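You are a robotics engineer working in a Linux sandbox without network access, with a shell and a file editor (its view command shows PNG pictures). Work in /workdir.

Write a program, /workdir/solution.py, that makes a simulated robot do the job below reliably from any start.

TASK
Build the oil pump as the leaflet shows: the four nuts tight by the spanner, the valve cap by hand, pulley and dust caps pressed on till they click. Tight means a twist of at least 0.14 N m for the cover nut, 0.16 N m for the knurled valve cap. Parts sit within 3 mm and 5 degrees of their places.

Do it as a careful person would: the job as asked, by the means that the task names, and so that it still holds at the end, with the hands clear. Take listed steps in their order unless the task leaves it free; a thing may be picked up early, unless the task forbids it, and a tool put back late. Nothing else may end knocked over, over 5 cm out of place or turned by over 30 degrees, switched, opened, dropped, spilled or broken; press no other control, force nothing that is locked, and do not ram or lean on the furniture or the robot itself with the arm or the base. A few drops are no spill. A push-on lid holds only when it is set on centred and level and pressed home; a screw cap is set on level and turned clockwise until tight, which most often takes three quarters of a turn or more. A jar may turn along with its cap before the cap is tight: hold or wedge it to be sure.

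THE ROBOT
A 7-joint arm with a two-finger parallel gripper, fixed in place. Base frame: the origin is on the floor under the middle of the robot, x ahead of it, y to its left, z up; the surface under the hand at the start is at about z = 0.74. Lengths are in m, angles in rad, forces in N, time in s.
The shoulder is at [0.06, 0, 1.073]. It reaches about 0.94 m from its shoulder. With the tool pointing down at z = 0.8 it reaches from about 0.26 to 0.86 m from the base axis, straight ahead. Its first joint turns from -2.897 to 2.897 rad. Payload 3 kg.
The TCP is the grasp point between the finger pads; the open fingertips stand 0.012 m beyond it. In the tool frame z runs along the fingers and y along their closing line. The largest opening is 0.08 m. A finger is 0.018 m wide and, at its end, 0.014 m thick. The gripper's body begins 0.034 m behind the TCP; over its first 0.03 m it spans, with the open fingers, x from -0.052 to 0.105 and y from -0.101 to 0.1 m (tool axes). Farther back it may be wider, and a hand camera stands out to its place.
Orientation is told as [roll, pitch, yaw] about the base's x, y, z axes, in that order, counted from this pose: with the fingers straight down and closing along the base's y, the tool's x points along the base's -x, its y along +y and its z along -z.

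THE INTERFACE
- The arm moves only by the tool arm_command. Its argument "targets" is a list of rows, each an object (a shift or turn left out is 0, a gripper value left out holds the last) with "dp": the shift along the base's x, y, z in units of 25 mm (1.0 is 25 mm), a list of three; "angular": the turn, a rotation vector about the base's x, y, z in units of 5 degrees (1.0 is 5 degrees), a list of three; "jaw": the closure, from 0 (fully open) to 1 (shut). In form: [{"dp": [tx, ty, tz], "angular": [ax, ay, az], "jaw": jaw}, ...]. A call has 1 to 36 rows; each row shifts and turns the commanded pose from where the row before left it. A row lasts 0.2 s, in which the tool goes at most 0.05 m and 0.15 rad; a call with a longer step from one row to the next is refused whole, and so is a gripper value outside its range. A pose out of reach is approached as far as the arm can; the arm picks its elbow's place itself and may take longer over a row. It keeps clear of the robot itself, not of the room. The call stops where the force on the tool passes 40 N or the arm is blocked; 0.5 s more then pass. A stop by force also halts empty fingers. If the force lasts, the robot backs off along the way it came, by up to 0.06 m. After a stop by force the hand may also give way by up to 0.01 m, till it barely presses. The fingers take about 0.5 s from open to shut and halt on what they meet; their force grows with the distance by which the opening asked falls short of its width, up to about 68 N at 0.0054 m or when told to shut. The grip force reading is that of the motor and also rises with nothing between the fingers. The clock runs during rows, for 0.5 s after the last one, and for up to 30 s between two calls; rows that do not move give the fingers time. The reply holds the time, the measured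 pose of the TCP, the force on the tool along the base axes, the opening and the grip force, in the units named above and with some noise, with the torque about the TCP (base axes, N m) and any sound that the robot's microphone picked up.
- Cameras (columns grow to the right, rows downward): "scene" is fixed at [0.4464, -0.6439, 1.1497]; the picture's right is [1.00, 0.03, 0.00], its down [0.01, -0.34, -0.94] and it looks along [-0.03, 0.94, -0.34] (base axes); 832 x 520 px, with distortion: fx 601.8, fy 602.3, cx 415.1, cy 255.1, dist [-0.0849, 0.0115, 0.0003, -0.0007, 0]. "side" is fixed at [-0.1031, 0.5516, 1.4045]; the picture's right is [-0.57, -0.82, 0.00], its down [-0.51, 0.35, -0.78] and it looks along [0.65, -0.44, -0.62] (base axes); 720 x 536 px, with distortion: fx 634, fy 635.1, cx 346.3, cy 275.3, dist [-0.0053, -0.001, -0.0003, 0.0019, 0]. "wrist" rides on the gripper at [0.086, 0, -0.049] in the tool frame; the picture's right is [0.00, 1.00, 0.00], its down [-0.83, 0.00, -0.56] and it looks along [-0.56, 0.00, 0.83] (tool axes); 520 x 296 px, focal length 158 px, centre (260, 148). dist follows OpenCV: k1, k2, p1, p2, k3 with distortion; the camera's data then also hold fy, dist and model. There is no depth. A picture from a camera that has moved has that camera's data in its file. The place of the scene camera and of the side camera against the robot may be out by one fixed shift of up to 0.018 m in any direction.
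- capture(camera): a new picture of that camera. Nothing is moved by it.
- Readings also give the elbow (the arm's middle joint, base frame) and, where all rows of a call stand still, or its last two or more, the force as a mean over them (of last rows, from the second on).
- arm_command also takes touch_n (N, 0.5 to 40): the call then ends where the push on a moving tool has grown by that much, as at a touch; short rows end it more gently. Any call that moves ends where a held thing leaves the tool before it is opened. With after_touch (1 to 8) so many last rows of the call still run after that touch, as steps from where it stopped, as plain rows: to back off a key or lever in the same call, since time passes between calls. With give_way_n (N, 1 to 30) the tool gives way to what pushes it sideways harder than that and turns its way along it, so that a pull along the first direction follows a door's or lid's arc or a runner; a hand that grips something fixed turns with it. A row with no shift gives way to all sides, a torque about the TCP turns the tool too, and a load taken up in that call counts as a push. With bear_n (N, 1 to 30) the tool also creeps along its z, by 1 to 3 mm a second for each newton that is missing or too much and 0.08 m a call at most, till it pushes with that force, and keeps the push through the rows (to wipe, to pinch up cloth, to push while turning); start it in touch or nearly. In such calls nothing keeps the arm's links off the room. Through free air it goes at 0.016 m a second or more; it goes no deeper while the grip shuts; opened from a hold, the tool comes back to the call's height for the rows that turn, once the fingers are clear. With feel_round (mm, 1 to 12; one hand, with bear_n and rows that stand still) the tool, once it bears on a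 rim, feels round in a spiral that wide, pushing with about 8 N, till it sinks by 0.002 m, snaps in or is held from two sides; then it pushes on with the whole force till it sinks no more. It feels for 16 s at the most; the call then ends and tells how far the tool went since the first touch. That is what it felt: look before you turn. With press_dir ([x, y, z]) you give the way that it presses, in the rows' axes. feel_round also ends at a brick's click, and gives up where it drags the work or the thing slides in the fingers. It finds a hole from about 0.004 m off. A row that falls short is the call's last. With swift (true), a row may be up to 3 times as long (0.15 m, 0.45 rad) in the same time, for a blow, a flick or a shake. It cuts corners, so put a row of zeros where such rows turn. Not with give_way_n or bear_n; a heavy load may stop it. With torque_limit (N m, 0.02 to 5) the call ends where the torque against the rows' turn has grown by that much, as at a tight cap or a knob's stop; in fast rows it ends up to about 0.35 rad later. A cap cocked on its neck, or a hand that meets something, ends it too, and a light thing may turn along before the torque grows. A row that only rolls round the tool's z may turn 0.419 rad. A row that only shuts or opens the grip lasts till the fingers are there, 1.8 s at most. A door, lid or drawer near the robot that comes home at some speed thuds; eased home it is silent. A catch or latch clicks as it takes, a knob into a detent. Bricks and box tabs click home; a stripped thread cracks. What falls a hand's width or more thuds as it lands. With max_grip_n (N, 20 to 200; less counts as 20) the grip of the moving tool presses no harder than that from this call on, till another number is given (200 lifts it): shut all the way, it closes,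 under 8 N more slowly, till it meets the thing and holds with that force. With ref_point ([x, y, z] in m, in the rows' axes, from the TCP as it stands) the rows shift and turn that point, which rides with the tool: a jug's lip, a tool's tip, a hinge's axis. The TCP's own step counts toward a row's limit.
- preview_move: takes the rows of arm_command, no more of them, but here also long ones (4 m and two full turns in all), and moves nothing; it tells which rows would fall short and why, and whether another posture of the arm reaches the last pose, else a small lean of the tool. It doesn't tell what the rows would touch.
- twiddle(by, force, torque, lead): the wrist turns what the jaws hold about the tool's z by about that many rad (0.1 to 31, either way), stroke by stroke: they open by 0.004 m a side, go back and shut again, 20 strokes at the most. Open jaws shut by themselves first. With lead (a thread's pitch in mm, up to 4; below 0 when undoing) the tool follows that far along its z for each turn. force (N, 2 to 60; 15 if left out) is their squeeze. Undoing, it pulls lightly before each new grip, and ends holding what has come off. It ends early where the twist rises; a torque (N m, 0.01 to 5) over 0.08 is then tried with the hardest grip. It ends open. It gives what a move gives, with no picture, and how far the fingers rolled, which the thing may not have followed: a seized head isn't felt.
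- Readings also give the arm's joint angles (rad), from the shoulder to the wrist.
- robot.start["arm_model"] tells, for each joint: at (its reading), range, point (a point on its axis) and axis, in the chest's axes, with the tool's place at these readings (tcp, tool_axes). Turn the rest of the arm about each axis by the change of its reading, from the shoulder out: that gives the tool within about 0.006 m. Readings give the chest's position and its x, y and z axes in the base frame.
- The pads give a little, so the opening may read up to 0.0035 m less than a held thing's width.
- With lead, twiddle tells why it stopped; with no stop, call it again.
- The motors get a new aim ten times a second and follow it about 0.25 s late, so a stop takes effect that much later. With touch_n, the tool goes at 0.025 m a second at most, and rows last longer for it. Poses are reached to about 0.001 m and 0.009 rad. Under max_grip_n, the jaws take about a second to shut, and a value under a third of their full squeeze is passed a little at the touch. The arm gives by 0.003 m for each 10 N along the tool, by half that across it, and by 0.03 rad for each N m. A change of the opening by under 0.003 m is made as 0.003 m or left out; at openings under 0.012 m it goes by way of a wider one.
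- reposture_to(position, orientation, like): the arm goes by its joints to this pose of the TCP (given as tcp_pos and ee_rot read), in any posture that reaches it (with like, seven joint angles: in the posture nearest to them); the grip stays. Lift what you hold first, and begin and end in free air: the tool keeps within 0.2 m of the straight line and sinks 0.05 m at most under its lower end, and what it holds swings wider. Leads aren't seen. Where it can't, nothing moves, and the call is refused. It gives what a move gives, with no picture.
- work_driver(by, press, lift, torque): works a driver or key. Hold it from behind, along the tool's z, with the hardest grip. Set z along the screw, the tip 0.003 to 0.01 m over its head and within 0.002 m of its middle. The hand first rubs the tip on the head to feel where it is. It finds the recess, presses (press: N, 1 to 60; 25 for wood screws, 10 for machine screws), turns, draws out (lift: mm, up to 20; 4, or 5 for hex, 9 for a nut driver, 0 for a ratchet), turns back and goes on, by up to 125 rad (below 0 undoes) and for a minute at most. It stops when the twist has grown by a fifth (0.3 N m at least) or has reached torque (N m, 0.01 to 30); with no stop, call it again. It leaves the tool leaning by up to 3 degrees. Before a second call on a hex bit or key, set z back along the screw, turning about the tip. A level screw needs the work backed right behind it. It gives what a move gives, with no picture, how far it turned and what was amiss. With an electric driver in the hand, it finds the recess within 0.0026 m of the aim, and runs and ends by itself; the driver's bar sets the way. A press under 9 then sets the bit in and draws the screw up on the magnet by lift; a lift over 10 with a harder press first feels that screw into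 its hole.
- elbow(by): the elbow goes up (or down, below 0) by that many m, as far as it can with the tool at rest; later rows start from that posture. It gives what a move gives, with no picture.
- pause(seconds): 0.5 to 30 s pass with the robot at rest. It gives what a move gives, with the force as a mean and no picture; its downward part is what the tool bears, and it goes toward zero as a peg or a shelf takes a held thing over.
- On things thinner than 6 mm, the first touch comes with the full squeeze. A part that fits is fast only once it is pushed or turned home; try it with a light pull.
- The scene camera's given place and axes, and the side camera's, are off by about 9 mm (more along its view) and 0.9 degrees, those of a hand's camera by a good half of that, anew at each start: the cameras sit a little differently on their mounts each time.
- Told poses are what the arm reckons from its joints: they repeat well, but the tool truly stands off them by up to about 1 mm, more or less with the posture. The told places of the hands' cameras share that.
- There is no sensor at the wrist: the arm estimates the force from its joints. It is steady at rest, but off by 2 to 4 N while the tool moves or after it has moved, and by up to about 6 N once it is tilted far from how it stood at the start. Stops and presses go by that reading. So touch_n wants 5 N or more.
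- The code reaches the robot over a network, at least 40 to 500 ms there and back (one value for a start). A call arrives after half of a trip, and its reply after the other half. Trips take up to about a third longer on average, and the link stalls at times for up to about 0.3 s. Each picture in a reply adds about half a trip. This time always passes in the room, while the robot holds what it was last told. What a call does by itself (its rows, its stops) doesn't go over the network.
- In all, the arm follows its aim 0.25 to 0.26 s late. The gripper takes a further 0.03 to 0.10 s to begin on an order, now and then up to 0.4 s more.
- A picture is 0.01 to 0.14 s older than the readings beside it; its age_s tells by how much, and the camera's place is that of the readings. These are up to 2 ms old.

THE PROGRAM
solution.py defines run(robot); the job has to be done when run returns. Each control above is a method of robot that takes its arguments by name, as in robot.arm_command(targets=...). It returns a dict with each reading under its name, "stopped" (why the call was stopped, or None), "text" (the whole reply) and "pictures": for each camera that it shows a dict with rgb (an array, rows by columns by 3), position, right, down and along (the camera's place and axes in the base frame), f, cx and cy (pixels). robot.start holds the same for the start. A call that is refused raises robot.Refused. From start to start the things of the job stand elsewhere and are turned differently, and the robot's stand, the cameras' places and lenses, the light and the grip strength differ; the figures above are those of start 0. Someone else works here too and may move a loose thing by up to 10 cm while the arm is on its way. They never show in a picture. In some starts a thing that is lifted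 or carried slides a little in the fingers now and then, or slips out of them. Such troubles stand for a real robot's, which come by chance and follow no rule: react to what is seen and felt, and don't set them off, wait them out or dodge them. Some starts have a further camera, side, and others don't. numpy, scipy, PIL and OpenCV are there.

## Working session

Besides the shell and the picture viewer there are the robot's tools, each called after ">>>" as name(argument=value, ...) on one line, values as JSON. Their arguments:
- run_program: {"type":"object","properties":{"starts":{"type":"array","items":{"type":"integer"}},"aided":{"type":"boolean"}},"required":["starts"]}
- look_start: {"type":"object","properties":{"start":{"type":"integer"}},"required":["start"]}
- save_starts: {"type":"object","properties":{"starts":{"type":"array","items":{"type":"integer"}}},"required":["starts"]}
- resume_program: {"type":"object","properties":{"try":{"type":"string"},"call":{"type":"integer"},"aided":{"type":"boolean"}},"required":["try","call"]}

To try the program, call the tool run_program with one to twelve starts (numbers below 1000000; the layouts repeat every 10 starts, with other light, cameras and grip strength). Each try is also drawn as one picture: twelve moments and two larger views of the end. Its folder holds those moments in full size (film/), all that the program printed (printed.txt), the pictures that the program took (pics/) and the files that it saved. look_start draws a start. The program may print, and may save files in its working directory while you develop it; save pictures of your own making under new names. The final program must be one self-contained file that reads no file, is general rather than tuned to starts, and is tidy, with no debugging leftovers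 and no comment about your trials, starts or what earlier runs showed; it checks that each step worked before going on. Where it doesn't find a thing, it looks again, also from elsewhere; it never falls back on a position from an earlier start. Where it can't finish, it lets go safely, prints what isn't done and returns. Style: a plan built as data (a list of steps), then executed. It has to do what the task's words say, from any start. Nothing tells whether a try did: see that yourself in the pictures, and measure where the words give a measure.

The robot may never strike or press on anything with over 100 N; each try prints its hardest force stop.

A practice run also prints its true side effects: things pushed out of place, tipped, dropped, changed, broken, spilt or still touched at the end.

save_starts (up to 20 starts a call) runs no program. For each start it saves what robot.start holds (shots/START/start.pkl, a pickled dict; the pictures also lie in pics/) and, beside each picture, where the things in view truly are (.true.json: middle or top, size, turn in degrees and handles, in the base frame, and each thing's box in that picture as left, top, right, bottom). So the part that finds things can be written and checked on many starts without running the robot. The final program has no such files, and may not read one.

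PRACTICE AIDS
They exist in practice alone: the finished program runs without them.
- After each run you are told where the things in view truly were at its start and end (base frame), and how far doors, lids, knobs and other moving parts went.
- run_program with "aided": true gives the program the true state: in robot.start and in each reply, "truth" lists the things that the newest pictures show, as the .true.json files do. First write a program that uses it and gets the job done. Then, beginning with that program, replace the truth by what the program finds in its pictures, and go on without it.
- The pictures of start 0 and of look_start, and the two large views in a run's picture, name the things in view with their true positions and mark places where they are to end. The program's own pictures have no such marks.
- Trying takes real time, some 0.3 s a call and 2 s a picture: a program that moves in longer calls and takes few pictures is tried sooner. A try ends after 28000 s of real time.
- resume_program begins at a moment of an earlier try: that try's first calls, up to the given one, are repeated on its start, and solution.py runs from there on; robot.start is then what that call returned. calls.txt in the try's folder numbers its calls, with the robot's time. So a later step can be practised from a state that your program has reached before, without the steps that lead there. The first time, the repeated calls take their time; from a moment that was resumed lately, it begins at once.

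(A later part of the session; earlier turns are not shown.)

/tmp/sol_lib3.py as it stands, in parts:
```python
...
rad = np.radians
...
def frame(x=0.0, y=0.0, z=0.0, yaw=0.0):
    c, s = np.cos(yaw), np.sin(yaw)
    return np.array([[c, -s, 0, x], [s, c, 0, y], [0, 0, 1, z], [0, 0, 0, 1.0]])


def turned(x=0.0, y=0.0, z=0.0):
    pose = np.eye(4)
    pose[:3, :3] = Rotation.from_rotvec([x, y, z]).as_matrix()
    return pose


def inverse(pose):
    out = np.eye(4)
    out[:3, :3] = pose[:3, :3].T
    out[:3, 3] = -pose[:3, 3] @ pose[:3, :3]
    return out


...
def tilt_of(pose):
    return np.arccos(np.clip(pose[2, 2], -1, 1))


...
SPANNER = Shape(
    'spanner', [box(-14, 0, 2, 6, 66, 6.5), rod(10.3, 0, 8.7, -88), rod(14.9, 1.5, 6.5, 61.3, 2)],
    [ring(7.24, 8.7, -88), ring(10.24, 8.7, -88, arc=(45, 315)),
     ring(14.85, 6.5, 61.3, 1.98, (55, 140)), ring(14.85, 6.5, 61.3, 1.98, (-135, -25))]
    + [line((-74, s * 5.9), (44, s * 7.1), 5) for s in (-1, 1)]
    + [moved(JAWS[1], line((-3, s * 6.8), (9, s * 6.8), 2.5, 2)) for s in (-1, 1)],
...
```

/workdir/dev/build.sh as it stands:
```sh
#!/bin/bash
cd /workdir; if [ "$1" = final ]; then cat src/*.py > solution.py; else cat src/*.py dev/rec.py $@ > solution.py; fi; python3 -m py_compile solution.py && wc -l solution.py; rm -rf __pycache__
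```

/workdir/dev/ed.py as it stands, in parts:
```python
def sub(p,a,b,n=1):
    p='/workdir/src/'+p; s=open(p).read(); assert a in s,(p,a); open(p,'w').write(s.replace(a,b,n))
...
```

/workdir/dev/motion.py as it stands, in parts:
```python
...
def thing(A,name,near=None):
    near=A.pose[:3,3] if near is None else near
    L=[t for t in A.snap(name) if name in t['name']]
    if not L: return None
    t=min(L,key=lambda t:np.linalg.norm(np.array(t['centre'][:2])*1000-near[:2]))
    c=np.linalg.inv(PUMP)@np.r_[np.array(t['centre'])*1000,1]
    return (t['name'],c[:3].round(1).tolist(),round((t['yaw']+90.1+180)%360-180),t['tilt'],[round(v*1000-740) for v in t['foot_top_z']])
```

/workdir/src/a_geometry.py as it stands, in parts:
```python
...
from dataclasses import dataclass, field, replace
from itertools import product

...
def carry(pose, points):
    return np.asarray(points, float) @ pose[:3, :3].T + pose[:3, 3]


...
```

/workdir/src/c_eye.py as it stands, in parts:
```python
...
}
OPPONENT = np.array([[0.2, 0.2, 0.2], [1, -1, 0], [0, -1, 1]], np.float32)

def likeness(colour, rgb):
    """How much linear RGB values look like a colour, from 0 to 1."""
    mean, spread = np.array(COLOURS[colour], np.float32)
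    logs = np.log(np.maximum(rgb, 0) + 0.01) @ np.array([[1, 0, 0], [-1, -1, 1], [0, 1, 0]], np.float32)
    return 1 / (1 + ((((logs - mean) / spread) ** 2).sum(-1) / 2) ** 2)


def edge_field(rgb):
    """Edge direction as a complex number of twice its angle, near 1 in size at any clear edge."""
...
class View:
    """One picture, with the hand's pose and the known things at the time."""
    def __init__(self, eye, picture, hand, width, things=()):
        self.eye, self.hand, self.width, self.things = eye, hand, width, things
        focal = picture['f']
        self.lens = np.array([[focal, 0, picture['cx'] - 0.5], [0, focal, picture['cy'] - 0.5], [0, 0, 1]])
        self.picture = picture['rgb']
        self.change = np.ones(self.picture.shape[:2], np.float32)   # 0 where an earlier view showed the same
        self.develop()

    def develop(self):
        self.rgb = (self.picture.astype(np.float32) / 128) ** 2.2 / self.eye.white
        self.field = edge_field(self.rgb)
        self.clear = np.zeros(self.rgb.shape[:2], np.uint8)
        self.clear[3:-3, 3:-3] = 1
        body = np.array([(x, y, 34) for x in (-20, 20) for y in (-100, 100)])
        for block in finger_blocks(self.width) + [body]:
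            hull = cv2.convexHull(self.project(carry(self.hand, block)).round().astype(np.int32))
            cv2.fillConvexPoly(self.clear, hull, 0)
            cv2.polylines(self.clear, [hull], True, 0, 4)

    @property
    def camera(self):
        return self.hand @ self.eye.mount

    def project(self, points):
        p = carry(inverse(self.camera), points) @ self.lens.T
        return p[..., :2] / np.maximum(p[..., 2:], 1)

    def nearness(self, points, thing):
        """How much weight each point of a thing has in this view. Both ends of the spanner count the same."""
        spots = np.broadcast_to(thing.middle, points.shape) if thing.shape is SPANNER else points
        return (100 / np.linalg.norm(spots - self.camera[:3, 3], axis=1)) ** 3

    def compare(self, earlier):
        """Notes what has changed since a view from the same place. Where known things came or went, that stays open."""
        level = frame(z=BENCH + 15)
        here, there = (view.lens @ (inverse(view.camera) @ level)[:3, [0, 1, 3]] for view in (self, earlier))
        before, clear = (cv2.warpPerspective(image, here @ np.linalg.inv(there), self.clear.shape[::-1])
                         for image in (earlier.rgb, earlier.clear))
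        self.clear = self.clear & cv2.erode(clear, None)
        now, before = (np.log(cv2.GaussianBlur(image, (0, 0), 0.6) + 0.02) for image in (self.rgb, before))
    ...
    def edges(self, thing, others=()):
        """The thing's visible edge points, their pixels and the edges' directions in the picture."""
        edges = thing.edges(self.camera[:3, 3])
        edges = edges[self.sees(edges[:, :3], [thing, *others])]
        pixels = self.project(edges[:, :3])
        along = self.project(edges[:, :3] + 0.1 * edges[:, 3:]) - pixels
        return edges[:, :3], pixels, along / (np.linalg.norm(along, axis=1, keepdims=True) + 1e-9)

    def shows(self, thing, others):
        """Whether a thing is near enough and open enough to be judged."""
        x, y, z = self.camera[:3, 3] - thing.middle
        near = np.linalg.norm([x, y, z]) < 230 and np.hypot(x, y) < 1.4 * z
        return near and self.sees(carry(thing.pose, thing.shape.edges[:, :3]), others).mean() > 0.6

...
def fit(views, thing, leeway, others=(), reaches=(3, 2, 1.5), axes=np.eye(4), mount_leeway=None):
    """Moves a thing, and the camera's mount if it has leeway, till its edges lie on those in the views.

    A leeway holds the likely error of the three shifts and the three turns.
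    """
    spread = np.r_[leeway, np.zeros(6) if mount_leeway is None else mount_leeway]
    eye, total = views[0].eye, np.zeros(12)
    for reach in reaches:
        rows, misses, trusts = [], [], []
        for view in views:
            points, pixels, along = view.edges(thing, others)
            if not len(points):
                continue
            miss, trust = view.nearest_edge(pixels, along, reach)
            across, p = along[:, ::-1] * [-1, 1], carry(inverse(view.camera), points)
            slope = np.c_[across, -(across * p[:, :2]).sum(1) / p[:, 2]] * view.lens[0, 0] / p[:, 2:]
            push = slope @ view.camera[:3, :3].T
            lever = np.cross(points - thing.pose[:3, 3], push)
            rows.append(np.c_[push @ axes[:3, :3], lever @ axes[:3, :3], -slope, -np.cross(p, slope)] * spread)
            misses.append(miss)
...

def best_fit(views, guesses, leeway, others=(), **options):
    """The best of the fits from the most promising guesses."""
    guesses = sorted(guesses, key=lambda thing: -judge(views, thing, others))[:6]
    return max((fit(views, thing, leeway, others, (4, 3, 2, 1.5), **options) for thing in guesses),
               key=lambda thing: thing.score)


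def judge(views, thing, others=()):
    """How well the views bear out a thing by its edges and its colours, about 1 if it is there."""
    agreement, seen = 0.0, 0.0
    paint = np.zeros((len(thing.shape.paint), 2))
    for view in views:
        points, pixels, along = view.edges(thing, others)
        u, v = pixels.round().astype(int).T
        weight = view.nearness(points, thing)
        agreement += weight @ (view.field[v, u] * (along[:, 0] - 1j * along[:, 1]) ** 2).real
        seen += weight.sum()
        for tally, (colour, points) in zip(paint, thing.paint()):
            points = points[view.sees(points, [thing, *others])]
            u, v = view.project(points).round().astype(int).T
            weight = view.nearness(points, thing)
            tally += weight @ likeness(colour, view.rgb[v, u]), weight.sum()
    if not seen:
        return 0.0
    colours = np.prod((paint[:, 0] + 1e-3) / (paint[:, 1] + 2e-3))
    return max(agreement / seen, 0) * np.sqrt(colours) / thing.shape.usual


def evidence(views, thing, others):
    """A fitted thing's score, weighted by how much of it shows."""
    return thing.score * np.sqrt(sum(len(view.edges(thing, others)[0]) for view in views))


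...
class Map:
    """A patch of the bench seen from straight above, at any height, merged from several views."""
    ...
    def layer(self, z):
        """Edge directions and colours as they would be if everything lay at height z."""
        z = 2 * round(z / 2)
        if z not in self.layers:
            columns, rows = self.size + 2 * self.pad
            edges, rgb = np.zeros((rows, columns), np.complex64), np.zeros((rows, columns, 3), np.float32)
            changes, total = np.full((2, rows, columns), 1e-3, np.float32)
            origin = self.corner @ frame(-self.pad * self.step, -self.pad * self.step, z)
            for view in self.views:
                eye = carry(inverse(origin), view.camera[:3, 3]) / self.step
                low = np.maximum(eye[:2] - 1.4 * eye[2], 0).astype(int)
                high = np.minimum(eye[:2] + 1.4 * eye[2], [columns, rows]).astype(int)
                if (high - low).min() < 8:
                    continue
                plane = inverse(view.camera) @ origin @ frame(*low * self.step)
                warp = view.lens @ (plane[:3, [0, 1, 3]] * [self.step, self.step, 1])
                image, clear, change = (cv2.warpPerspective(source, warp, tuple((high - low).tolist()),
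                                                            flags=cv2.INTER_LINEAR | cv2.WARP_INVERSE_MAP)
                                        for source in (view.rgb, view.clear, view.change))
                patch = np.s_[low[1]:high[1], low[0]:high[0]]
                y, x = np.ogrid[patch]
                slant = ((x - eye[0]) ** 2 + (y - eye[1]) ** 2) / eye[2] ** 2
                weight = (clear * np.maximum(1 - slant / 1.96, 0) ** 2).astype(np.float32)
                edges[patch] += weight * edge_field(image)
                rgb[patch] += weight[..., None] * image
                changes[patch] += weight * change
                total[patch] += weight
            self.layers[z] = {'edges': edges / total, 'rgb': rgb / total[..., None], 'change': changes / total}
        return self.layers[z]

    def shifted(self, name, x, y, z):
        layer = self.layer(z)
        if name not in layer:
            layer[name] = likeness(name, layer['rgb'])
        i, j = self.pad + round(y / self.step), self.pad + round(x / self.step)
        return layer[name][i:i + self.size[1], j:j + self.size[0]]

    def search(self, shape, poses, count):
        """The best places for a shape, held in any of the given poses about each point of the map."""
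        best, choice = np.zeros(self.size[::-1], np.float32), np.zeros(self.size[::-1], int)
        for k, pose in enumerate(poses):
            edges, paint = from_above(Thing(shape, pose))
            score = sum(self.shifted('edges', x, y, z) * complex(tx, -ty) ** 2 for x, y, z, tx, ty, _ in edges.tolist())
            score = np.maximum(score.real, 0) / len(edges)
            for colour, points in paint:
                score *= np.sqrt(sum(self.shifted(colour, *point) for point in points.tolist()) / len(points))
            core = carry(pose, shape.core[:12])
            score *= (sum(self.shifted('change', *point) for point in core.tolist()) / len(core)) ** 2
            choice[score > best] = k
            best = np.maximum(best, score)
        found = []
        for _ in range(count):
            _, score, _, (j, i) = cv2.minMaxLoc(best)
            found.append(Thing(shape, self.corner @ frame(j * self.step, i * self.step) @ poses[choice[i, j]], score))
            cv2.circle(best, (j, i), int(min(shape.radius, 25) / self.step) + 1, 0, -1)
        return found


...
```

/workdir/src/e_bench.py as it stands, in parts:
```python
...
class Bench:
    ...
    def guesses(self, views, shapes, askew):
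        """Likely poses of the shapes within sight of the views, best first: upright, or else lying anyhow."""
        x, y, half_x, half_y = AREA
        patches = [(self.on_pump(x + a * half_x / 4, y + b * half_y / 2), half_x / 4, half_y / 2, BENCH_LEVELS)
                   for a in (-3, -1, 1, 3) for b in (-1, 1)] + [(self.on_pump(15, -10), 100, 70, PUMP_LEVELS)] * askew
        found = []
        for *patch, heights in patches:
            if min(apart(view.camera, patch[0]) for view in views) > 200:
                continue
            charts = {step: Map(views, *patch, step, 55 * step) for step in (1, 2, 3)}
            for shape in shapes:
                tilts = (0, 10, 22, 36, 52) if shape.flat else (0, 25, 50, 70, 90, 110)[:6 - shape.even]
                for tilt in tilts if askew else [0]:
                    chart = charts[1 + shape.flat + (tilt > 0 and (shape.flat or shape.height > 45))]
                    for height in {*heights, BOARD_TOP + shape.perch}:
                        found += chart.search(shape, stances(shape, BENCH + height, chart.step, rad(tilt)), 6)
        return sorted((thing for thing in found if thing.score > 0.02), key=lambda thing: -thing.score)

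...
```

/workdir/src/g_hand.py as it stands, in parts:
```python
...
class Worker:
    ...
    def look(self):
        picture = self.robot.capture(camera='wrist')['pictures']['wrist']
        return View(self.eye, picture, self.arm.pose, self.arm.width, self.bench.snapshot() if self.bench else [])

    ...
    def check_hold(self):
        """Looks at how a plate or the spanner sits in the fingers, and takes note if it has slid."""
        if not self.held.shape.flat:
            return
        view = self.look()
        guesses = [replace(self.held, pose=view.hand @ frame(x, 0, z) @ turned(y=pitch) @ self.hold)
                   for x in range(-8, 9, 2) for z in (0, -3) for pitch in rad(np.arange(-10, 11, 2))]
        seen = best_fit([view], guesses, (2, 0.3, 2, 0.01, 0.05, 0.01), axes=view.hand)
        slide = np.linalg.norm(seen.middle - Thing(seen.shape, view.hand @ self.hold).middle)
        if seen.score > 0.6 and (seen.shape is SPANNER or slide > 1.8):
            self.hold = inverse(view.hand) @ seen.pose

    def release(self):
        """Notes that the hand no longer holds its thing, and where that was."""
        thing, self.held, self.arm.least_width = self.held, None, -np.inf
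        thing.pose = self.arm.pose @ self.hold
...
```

```bash
cd /workdir && cat dev/ed.py && python3 - <<'E'
import sys; sys.path.insert(0,'dev')
from ed import *
s=open('src/c_eye.py').read()
a=s.index('def best_fit('); b=s.index('def judge(')
s=s[:a]+s[b:]
s=s.replace('''    """A fitted thing's score, weighted by how much of it shows."""
    return thing.score * np.sqrt(sum(len(view.edges(thing, others)[0]) for view in views))
''','''    """How well the views bear out a thing, weighted by how much of it shows."""
    return judge(views, thing, others) * np.sqrt(sum(len(view.edges(thing, others)[0]) for view in views))


def best_fit(views, guesses, leeway, others=(), merit=judge, **options):
    """The best of the fits from the most promising guesses."""
    guesses = sorted(guesses, key=lambda thing: -merit(views, thing, others))[:6]
    return max((fit(views, thing, leeway, others, (4, 3, 2, 1.5), **options) for thing in guesses),
               key=lambda thing: merit(views, thing, others))
''')
open('src/c_eye.py','w').write(s)
s=open('src/g_hand.py').read()
a=s.index('        view = self.look()\n        guesses = [replace(self.held'); b=s.index('            self.hold = inverse(view.hand) @ seen.pose')
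s=s[:a]+'''        view = self.look()
        before = replace(self.held, pose=view.hand @ self.hold)

        def merit(views, thing, others):
            return evidence(views, thing, others) * (1 - 1.5 * tilt_of(inverse(before.pose) @ thing.pose))

        guesses = [replace(before, pose=view.hand @ frame(x, 0, z) @ turned(y=pitch) @ self.hold)
                   for x in range(-8, 9, 2) for z in (0, -3) for pitch in rad(np.arange(-10, 11, 2))]
        seen = best_fit([view], guesses, (2, 0.3, 2, 0.01, 0.05, 0.01), merit=merit, axes=view.hand)
        if seen.score > 0.6 and (seen.shape is SPANNER or np.linalg.norm(seen.middle - before.middle) > 1.8):
'''+s[b:]
open('src/g_hand.py','w').write(s)
E
for r in 056_start92 056_start89 055_start70 055_start73 055_start77; do echo $r; grep -o "^\(-\?[0-9]\.[0-9][0-9] \)\+" runs/$r/dbg.txt | awk '{n=NF; if(n>14){s=""; for(i=1;i<=4;i++)s=s" "$i; s=s" ..("n").."; for(i=n-8;i<=n;i++)s=s" "$i; print s} else print " "$0}' | tail -12; done
```

```text
def sub(p,a,b,n=1):
    p='/workdir/src/'+p; s=open(p).read(); assert a in s,(p,a); open(p,'w').write(s.replace(a,b,n))
def cut(p,a,b,new):
    p='/workdir/src/'+p; s=open(p).read(); i=s.index(a); j=s.index(b,i) if b else len(s); open(p,'w').write(s[:i]+new+s[j:])
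056_start92
 0.15 0.11 0.14 0.26 0.26 0.28 0.50 0.21 0.18 0.24 
 0.04 0.13 0.20 0.26 0.31 0.28 0.25 0.30 0.21 0.07 0.12 
 0.18 0.29 0.25 0.31 0.01 0.20 0.14 0.17 0.24 0.20 0.03 
 0.34 0.19 0.19 0.37 0.36 0.21 0.31 0.22 0.25 0.24 
 0.15 0.12 0.07 0.25 0.07 0.22 0.26 0.18 0.35 0.31 0.28 
 0.27 0.28 0.35 0.17 0.16 0.08 0.38 0.37 0.53 0.50 0.68 
 0.33 0.67 0.83 1.00 
 0.25 0.35 0.21 0.27 ..(18).. 0.39 0.25 0.16 0.20 0.06 0.17 0.19 0.02 0.13
 0.17 0.30 0.29 0.24 0.35 0.19 0.08 0.08 0.00 0.11 0.18 
 0.50 0.52 0.55 0.50 0.41 0.58 0.49 0.67 0.65 0.79 
 0.13 0.11 -0.06 0.07 ..(23).. 0.15 0.07 0.15 0.30 0.24 0.36 0.36 0.14 0.16
 0.19 0.12 0.09 0.09 ..(15).. 0.09 0.15 0.16 0.34 0.56 0.59 0.67 0.75 1.05
056_start89
 0.26 0.15 0.10 0.12 ..(28).. 0.13 0.02 -0.04 -0.10 -0.04 0.11 0.10 0.13 0.02
 0.12 0.23 0.34 0.31 0.38 0.62 0.56 0.63 0.88 1.10 
 0.17 -0.04 0.08 0.01 0.08 0.16 0.12 0.08 0.18 0.04 0.15 0.09 
 0.16 0.14 0.01 0.06 0.17 0.26 0.08 0.18 0.19 0.12 0.21 
 0.12 0.02 0.13 0.20 0.20 0.13 0.25 0.26 0.52 0.69 
 0.37 0.58 0.68 0.82 0.92 
 0.12 0.19 0.22 0.17 ..(19).. 0.03 0.03 0.06 0.05 -0.04 0.13 -0.03 0.10 -0.14
 0.14 -0.02 0.20 0.04 0.10 0.03 0.05 0.11 -0.06 -0.09 
 0.05 0.24 0.24 0.12 0.47 0.60 0.55 0.59 0.75 0.79 
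 0.04 0.10 0.08 0.07 ..(26).. 0.31 0.24 0.29 0.27 0.21 0.32 0.24 0.38 0.18
 0.10 -0.01 0.04 0.18 0.17 0.22 0.34 0.64 0.58 0.51 0.87 0.98 
055_start70
 -0.11 -0.11 -0.03 -0.14 ..(25).. 0.02 -0.08 -0.14 -0.01 -0.02 -0.02 -0.04 -0.14 -0.10
 -0.07 0.00 0.03 -0.03 0.07 0.14 0.26 0.42 0.48 0.63 0.47 0.82 1.05 
 0.01 -0.11 -0.13 -0.13 -0.13 -0.14 -0.05 -0.15 -0.18 -0.20 -0.15 -0.15 -0.10 -0.24 
 -0.12 -0.09 -0.10 -0.19 -0.17 -0.23 -0.17 -0.34 -0.16 -0.20 
 -0.16 -0.07 -0.27 -0.21 -0.19 -0.28 -0.12 -0.01 0.14 0.01 0.14 
 0.16 0.34 0.74 0.78 0.90 
 -0.10 -0.08 -0.06 -0.01 0.12 0.04 0.01 -0.11 
 -0.03 -0.04 -0.12 -0.11 -0.06 -0.10 -0.32 -0.08 0.05 -0.09 
 -0.05 -0.01 -0.09 -0.04 -0.08 -0.04 -0.08 -0.03 -0.07 0.02 0.04 
 -0.03 -0.05 0.17 0.11 0.23 0.23 0.28 0.28 0.66 0.86 0.86 
 -0.15 -0.08 -0.03 -0.07 ..(23).. -0.15 -0.18 -0.27 -0.27 -0.05 -0.17 -0.24 -0.17 -0.22
 -0.08 -0.11 -0.09 -0.12 ..(16).. -0.09 -0.04 0.12 0.25 0.40 0.63 0.54 0.65 0.96
055_start73
 -0.12 0.10 0.07 0.02 ..(27).. 0.02 0.03 -0.18 -0.04 -0.24 -0.13 -0.05 -0.22 -0.10
 -0.16 0.14 0.10 0.23 0.21 0.54 0.49 0.73 0.61 0.84 
 -0.22 0.03 -0.11 -0.22 -0.15 0.03 -0.08 -0.13 -0.03 -0.02 -0.10 -0.08 -0.04 
 -0.05 -0.15 -0.01 -0.15 -0.09 -0.23 -0.17 -0.21 -0.11 -0.20 -0.19 
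 -0.06 -0.24 -0.18 -0.00 0.01 -0.14 -0.01 0.09 0.15 0.34 
 0.29 0.37 0.57 0.78 0.84 
 0.01 -0.14 -0.04 0.08 -0.08 0.06 0.01 -0.10 
 -0.06 -0.02 -0.06 -0.07 -0.06 -0.01 -0.09 -0.02 -0.01 -0.12 -0.19 
 -0.25 -0.03 -0.01 0.13 -0.02 -0.05 0.04 -0.20 -0.04 0.14 
 -0.15 -0.02 0.03 0.21 0.36 0.60 0.27 0.50 0.70 1.05 
 -0.07 0.01 0.20 -0.09 ..(23).. -0.03 -0.14 -0.03 -0.03 -0.17 -0.13 -0.23 -0.27 -0.25
 -0.01 -0.16 -0.04 -0.24 ..(17).. 0.05 0.14 0.20 0.47 0.50 0.47 0.60 0.76 0.96
055_start77
 -0.03 0.14 0.04 -0.06 ..(25).. -0.10 -0.03 -0.03 -0.11 -0.08 -0.08 -0.18 -0.07 -0.10
 0.03 0.13 0.07 0.14 0.27 0.29 0.42 0.27 0.51 0.65 0.76 0.93 
 0.02 -0.03 -0.07 0.03 0.01 -0.00 -0.05 0.00 -0.00 -0.06 0.08 0.06 0.09 
 -0.15 -0.23 -0.04 -0.03 0.13 0.01 0.07 0.05 0.09 -0.05 0.16 
 -0.18 -0.08 -0.12 -0.08 0.26 0.15 0.22 0.35 0.52 0.66 0.54 
 0.33 0.71 0.61 0.78 0.96 
 -0.03 0.23 0.03 0.16 0.19 -0.00 0.08 0.06 
 0.02 0.13 0.20 -0.04 0.11 0.04 0.24 0.11 0.00 -0.08 0.09 
 0.19 0.10 0.19 0.12 0.03 -0.08 0.10 0.05 0.10 0.13 
 0.04 0.11 0.01 0.23 0.23 0.43 0.48 0.43 0.67 0.68 0.98 
 0.02 -0.11 -0.06 -0.10 ..(23).. 0.02 -0.08 -0.08 -0.12 -0.01 -0.07 -0.00 -0.20 -0.09
 0.06 -0.04 -0.06 -0.26 ..(17).. -0.06 0.01 0.25 0.45 0.48 0.51 0.62 0.84 0.78
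```

```bash
cd /workdir && python3 - <<'E'
import sys; sys.path.insert(0,'dev')
from ed import *
sub('a_geometry.py','from itertools import product','from functools import lru_cache\nfrom itertools import product')
sub('c_eye.py','''OPPONENT = np''','''TONES = (np.arange(256, dtype=np.float32).reshape(1, 256, 1) / 128) ** 2.2
OPPONENT = np''')
sub('c_eye.py','''        self.develop()

    def develop(self):
        self.rgb = (self.picture.astype(np.float32) / 128) ** 2.2 / self.eye.white
        self.field = edge_field(self.rgb)
        self.clear = np.zeros(self.rgb.shape[:2], np.uint8)
''','''        self.clear = np.zeros(self.picture.shape[:2], np.uint8)     # 0 where the hand is in the way
''')
sub('c_eye.py',"self.picture = picture['rgb']","self.picture = np.array(picture['rgb'], np.uint8)")
sub('c_eye.py','''    @property
    def camera(self):''','''    @property
    @lru_cache(maxsize=10)
    def rgb(self):
        """The picture as linear RGB. It is kept for the last few views only, to save memory."""
        return cv2.LUT(self.picture, TONES / self.eye.white)

    @property
    @lru_cache(maxsize=12)
    def field(self):
        return edge_field(self.rgb)

    @property
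    def camera(self):''')
sub('c_eye.py','''    for view in views:
        view.develop()
''','''    for kept in (View.rgb, View.field):
        kept.fget.cache_clear()
''')
sub('c_eye.py','''            self.layers[z] = {'edges': edges / total, 'rgb': rgb / total[..., None], 'change': changes / total}
''','''            self.layers[z] = {'edges': edges / total, 'rgb': (rgb / total[..., None]).astype(np.float16),
                              'change': cv2.convertScaleAbs(changes / total, alpha=255)}
''')
sub('c_eye.py','''            layer[name] = likeness(name, layer['rgb'])
''','''            layer[name] = cv2.convertScaleAbs(likeness(name, layer['rgb'].astype(np.float32)), alpha=255)
''')
sub('c_eye.py','''    def search(self, shape, poses, count):''','''    def share(self, name, points):
        """How much the points about each place have of a colour or of change, from 0 to 1."""
        return np.mean([self.shifted(name, *point) for point in points.tolist()], 0, np.float32) / 255

    def search(self, shape, poses, count):''')
sub('c_eye.py','''                score *= np.sqrt(sum(self.shifted(colour, *point) for point in points.tolist()) / len(points))
            core = carry(pose, shape.core[:12])
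            score *= (sum(self.shifted('change', *point) for point in core.tolist()) / len(core)) ** 2
''','''                score *= np.sqrt(self.share(colour, points))
            score *= self.share('change', carry(pose, shape.core[:12])) ** 2
''')
sub('e_bench.py','charts = {step: Map(views, *patch, step, 55 * step) for step in (1, 2, 3)}','charts = {step: Map(views, *patch, step, margin) for step, margin in ((1, 30), (2, 110), (3, 111))}')
E
python3 dev/t75.py
```

```text
start now 102 peak 122 cpu 1
33
views now 141 peak 141 cpu 1
furniture now 235 peak 234 cpu 2
stock now 247 peak 247 cpu 29
21 21.01681270223876
[('(594.0,231.5,740.0,-77.0)', np.float64(1.08)), ('(402.3,633.0,770.7,6.5)', np.float64(0.19)), ('(411.7,648.3,752.2,-144.5)', np.float64(0.27)), ('(452.9,177.3,855.2,82.8)', np.float64(0.16)), ('(304.4,630.8,775.2,11.3)', np.float64(0.27))]
cand now 288 peak 288 cpu 68
```

```bash
cd /workdir && sed -e 's/^def mb(tag):/import tracemalloc; tracemalloc.start()\ndef mb(tag):\n    print([q\/\/10**6 for q in tracemalloc.get_traced_memory()],[l.split()[1] for l in open("\/proc\/self\/status") if l.startswith("RssAnon")],end=" "); tracemalloc.reset_peak()/' dev/t75.py > dev/t76.py && python3 dev/t76.py | cut -c1-150
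```

```text
[0, 0] ['58648'] start now 102 peak 122 cpu 1
33
[50, 50] ['95808'] views now 142 peak 142 cpu 1
[83, 128] ['184308'] furniture now 233 peak 233 cpu 2
[83, 150] ['208744'] stock now 258 peak 258 cpu 51
21 21.01681270223876
[('(594.0,231.5,740.0,-77.0)', np.float64(1.08)), ('(402.3,633.0,770.7,6.5)', np.float64(0.19)), ('(411.7,648.3,752.2,-144.5)', np.float64(0.27)), ('(
[83, 186] ['241044'] cand now 290 peak 290 cpu 126
```

```bash
cd /workdir && dev/build.sh && (timeout 550 python3 dev/dry.py 13 - 2>&1 | tail -5 & timeout 550 python3 dev/dry.py 11 3 2>&1 | tail -12; wait); awk 'length>120' src/*.py; free -m
```

```text
2143 solution.py
the pump is built
world 13 time 1467 calls 1026 cpu 4
tighten a nut: the part has slipped out of the fingers
tighten a nut: the part has slipped out of the fingers
put the spanner back: the part has slipped out of the fingers
set in the piston: the part has slipped out of the fingers
set in the spring: the part has slipped out of the fingers
screw on the valve cap: the part has slipped out of the fingers
set in the shaft seal: the part has slipped out of the fingers
press on the pulley: the part has slipped out of the fingers
press on a dust cap: the part has slipped out of the fingers
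press on a dust cap: the part has slipped out of the fingers
the pump is built
world 11 time 3344 calls 2519 cpu 70
               total        used        free      shared  buff/cache   available
Mem:            3984         394        3192          13         657        3589
Swap:              0           0           0
```

```bash
cd /workdir && cp -r src dev/old/src_057 && (nohup bash -c 'for i in $(seq 1 400); do echo $(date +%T) $(free -m | sed -n 2p); sleep 15; done' > /tmp/mem.log 2>&1 &) ; sleep 1; echo ok
```

```text
ok
```

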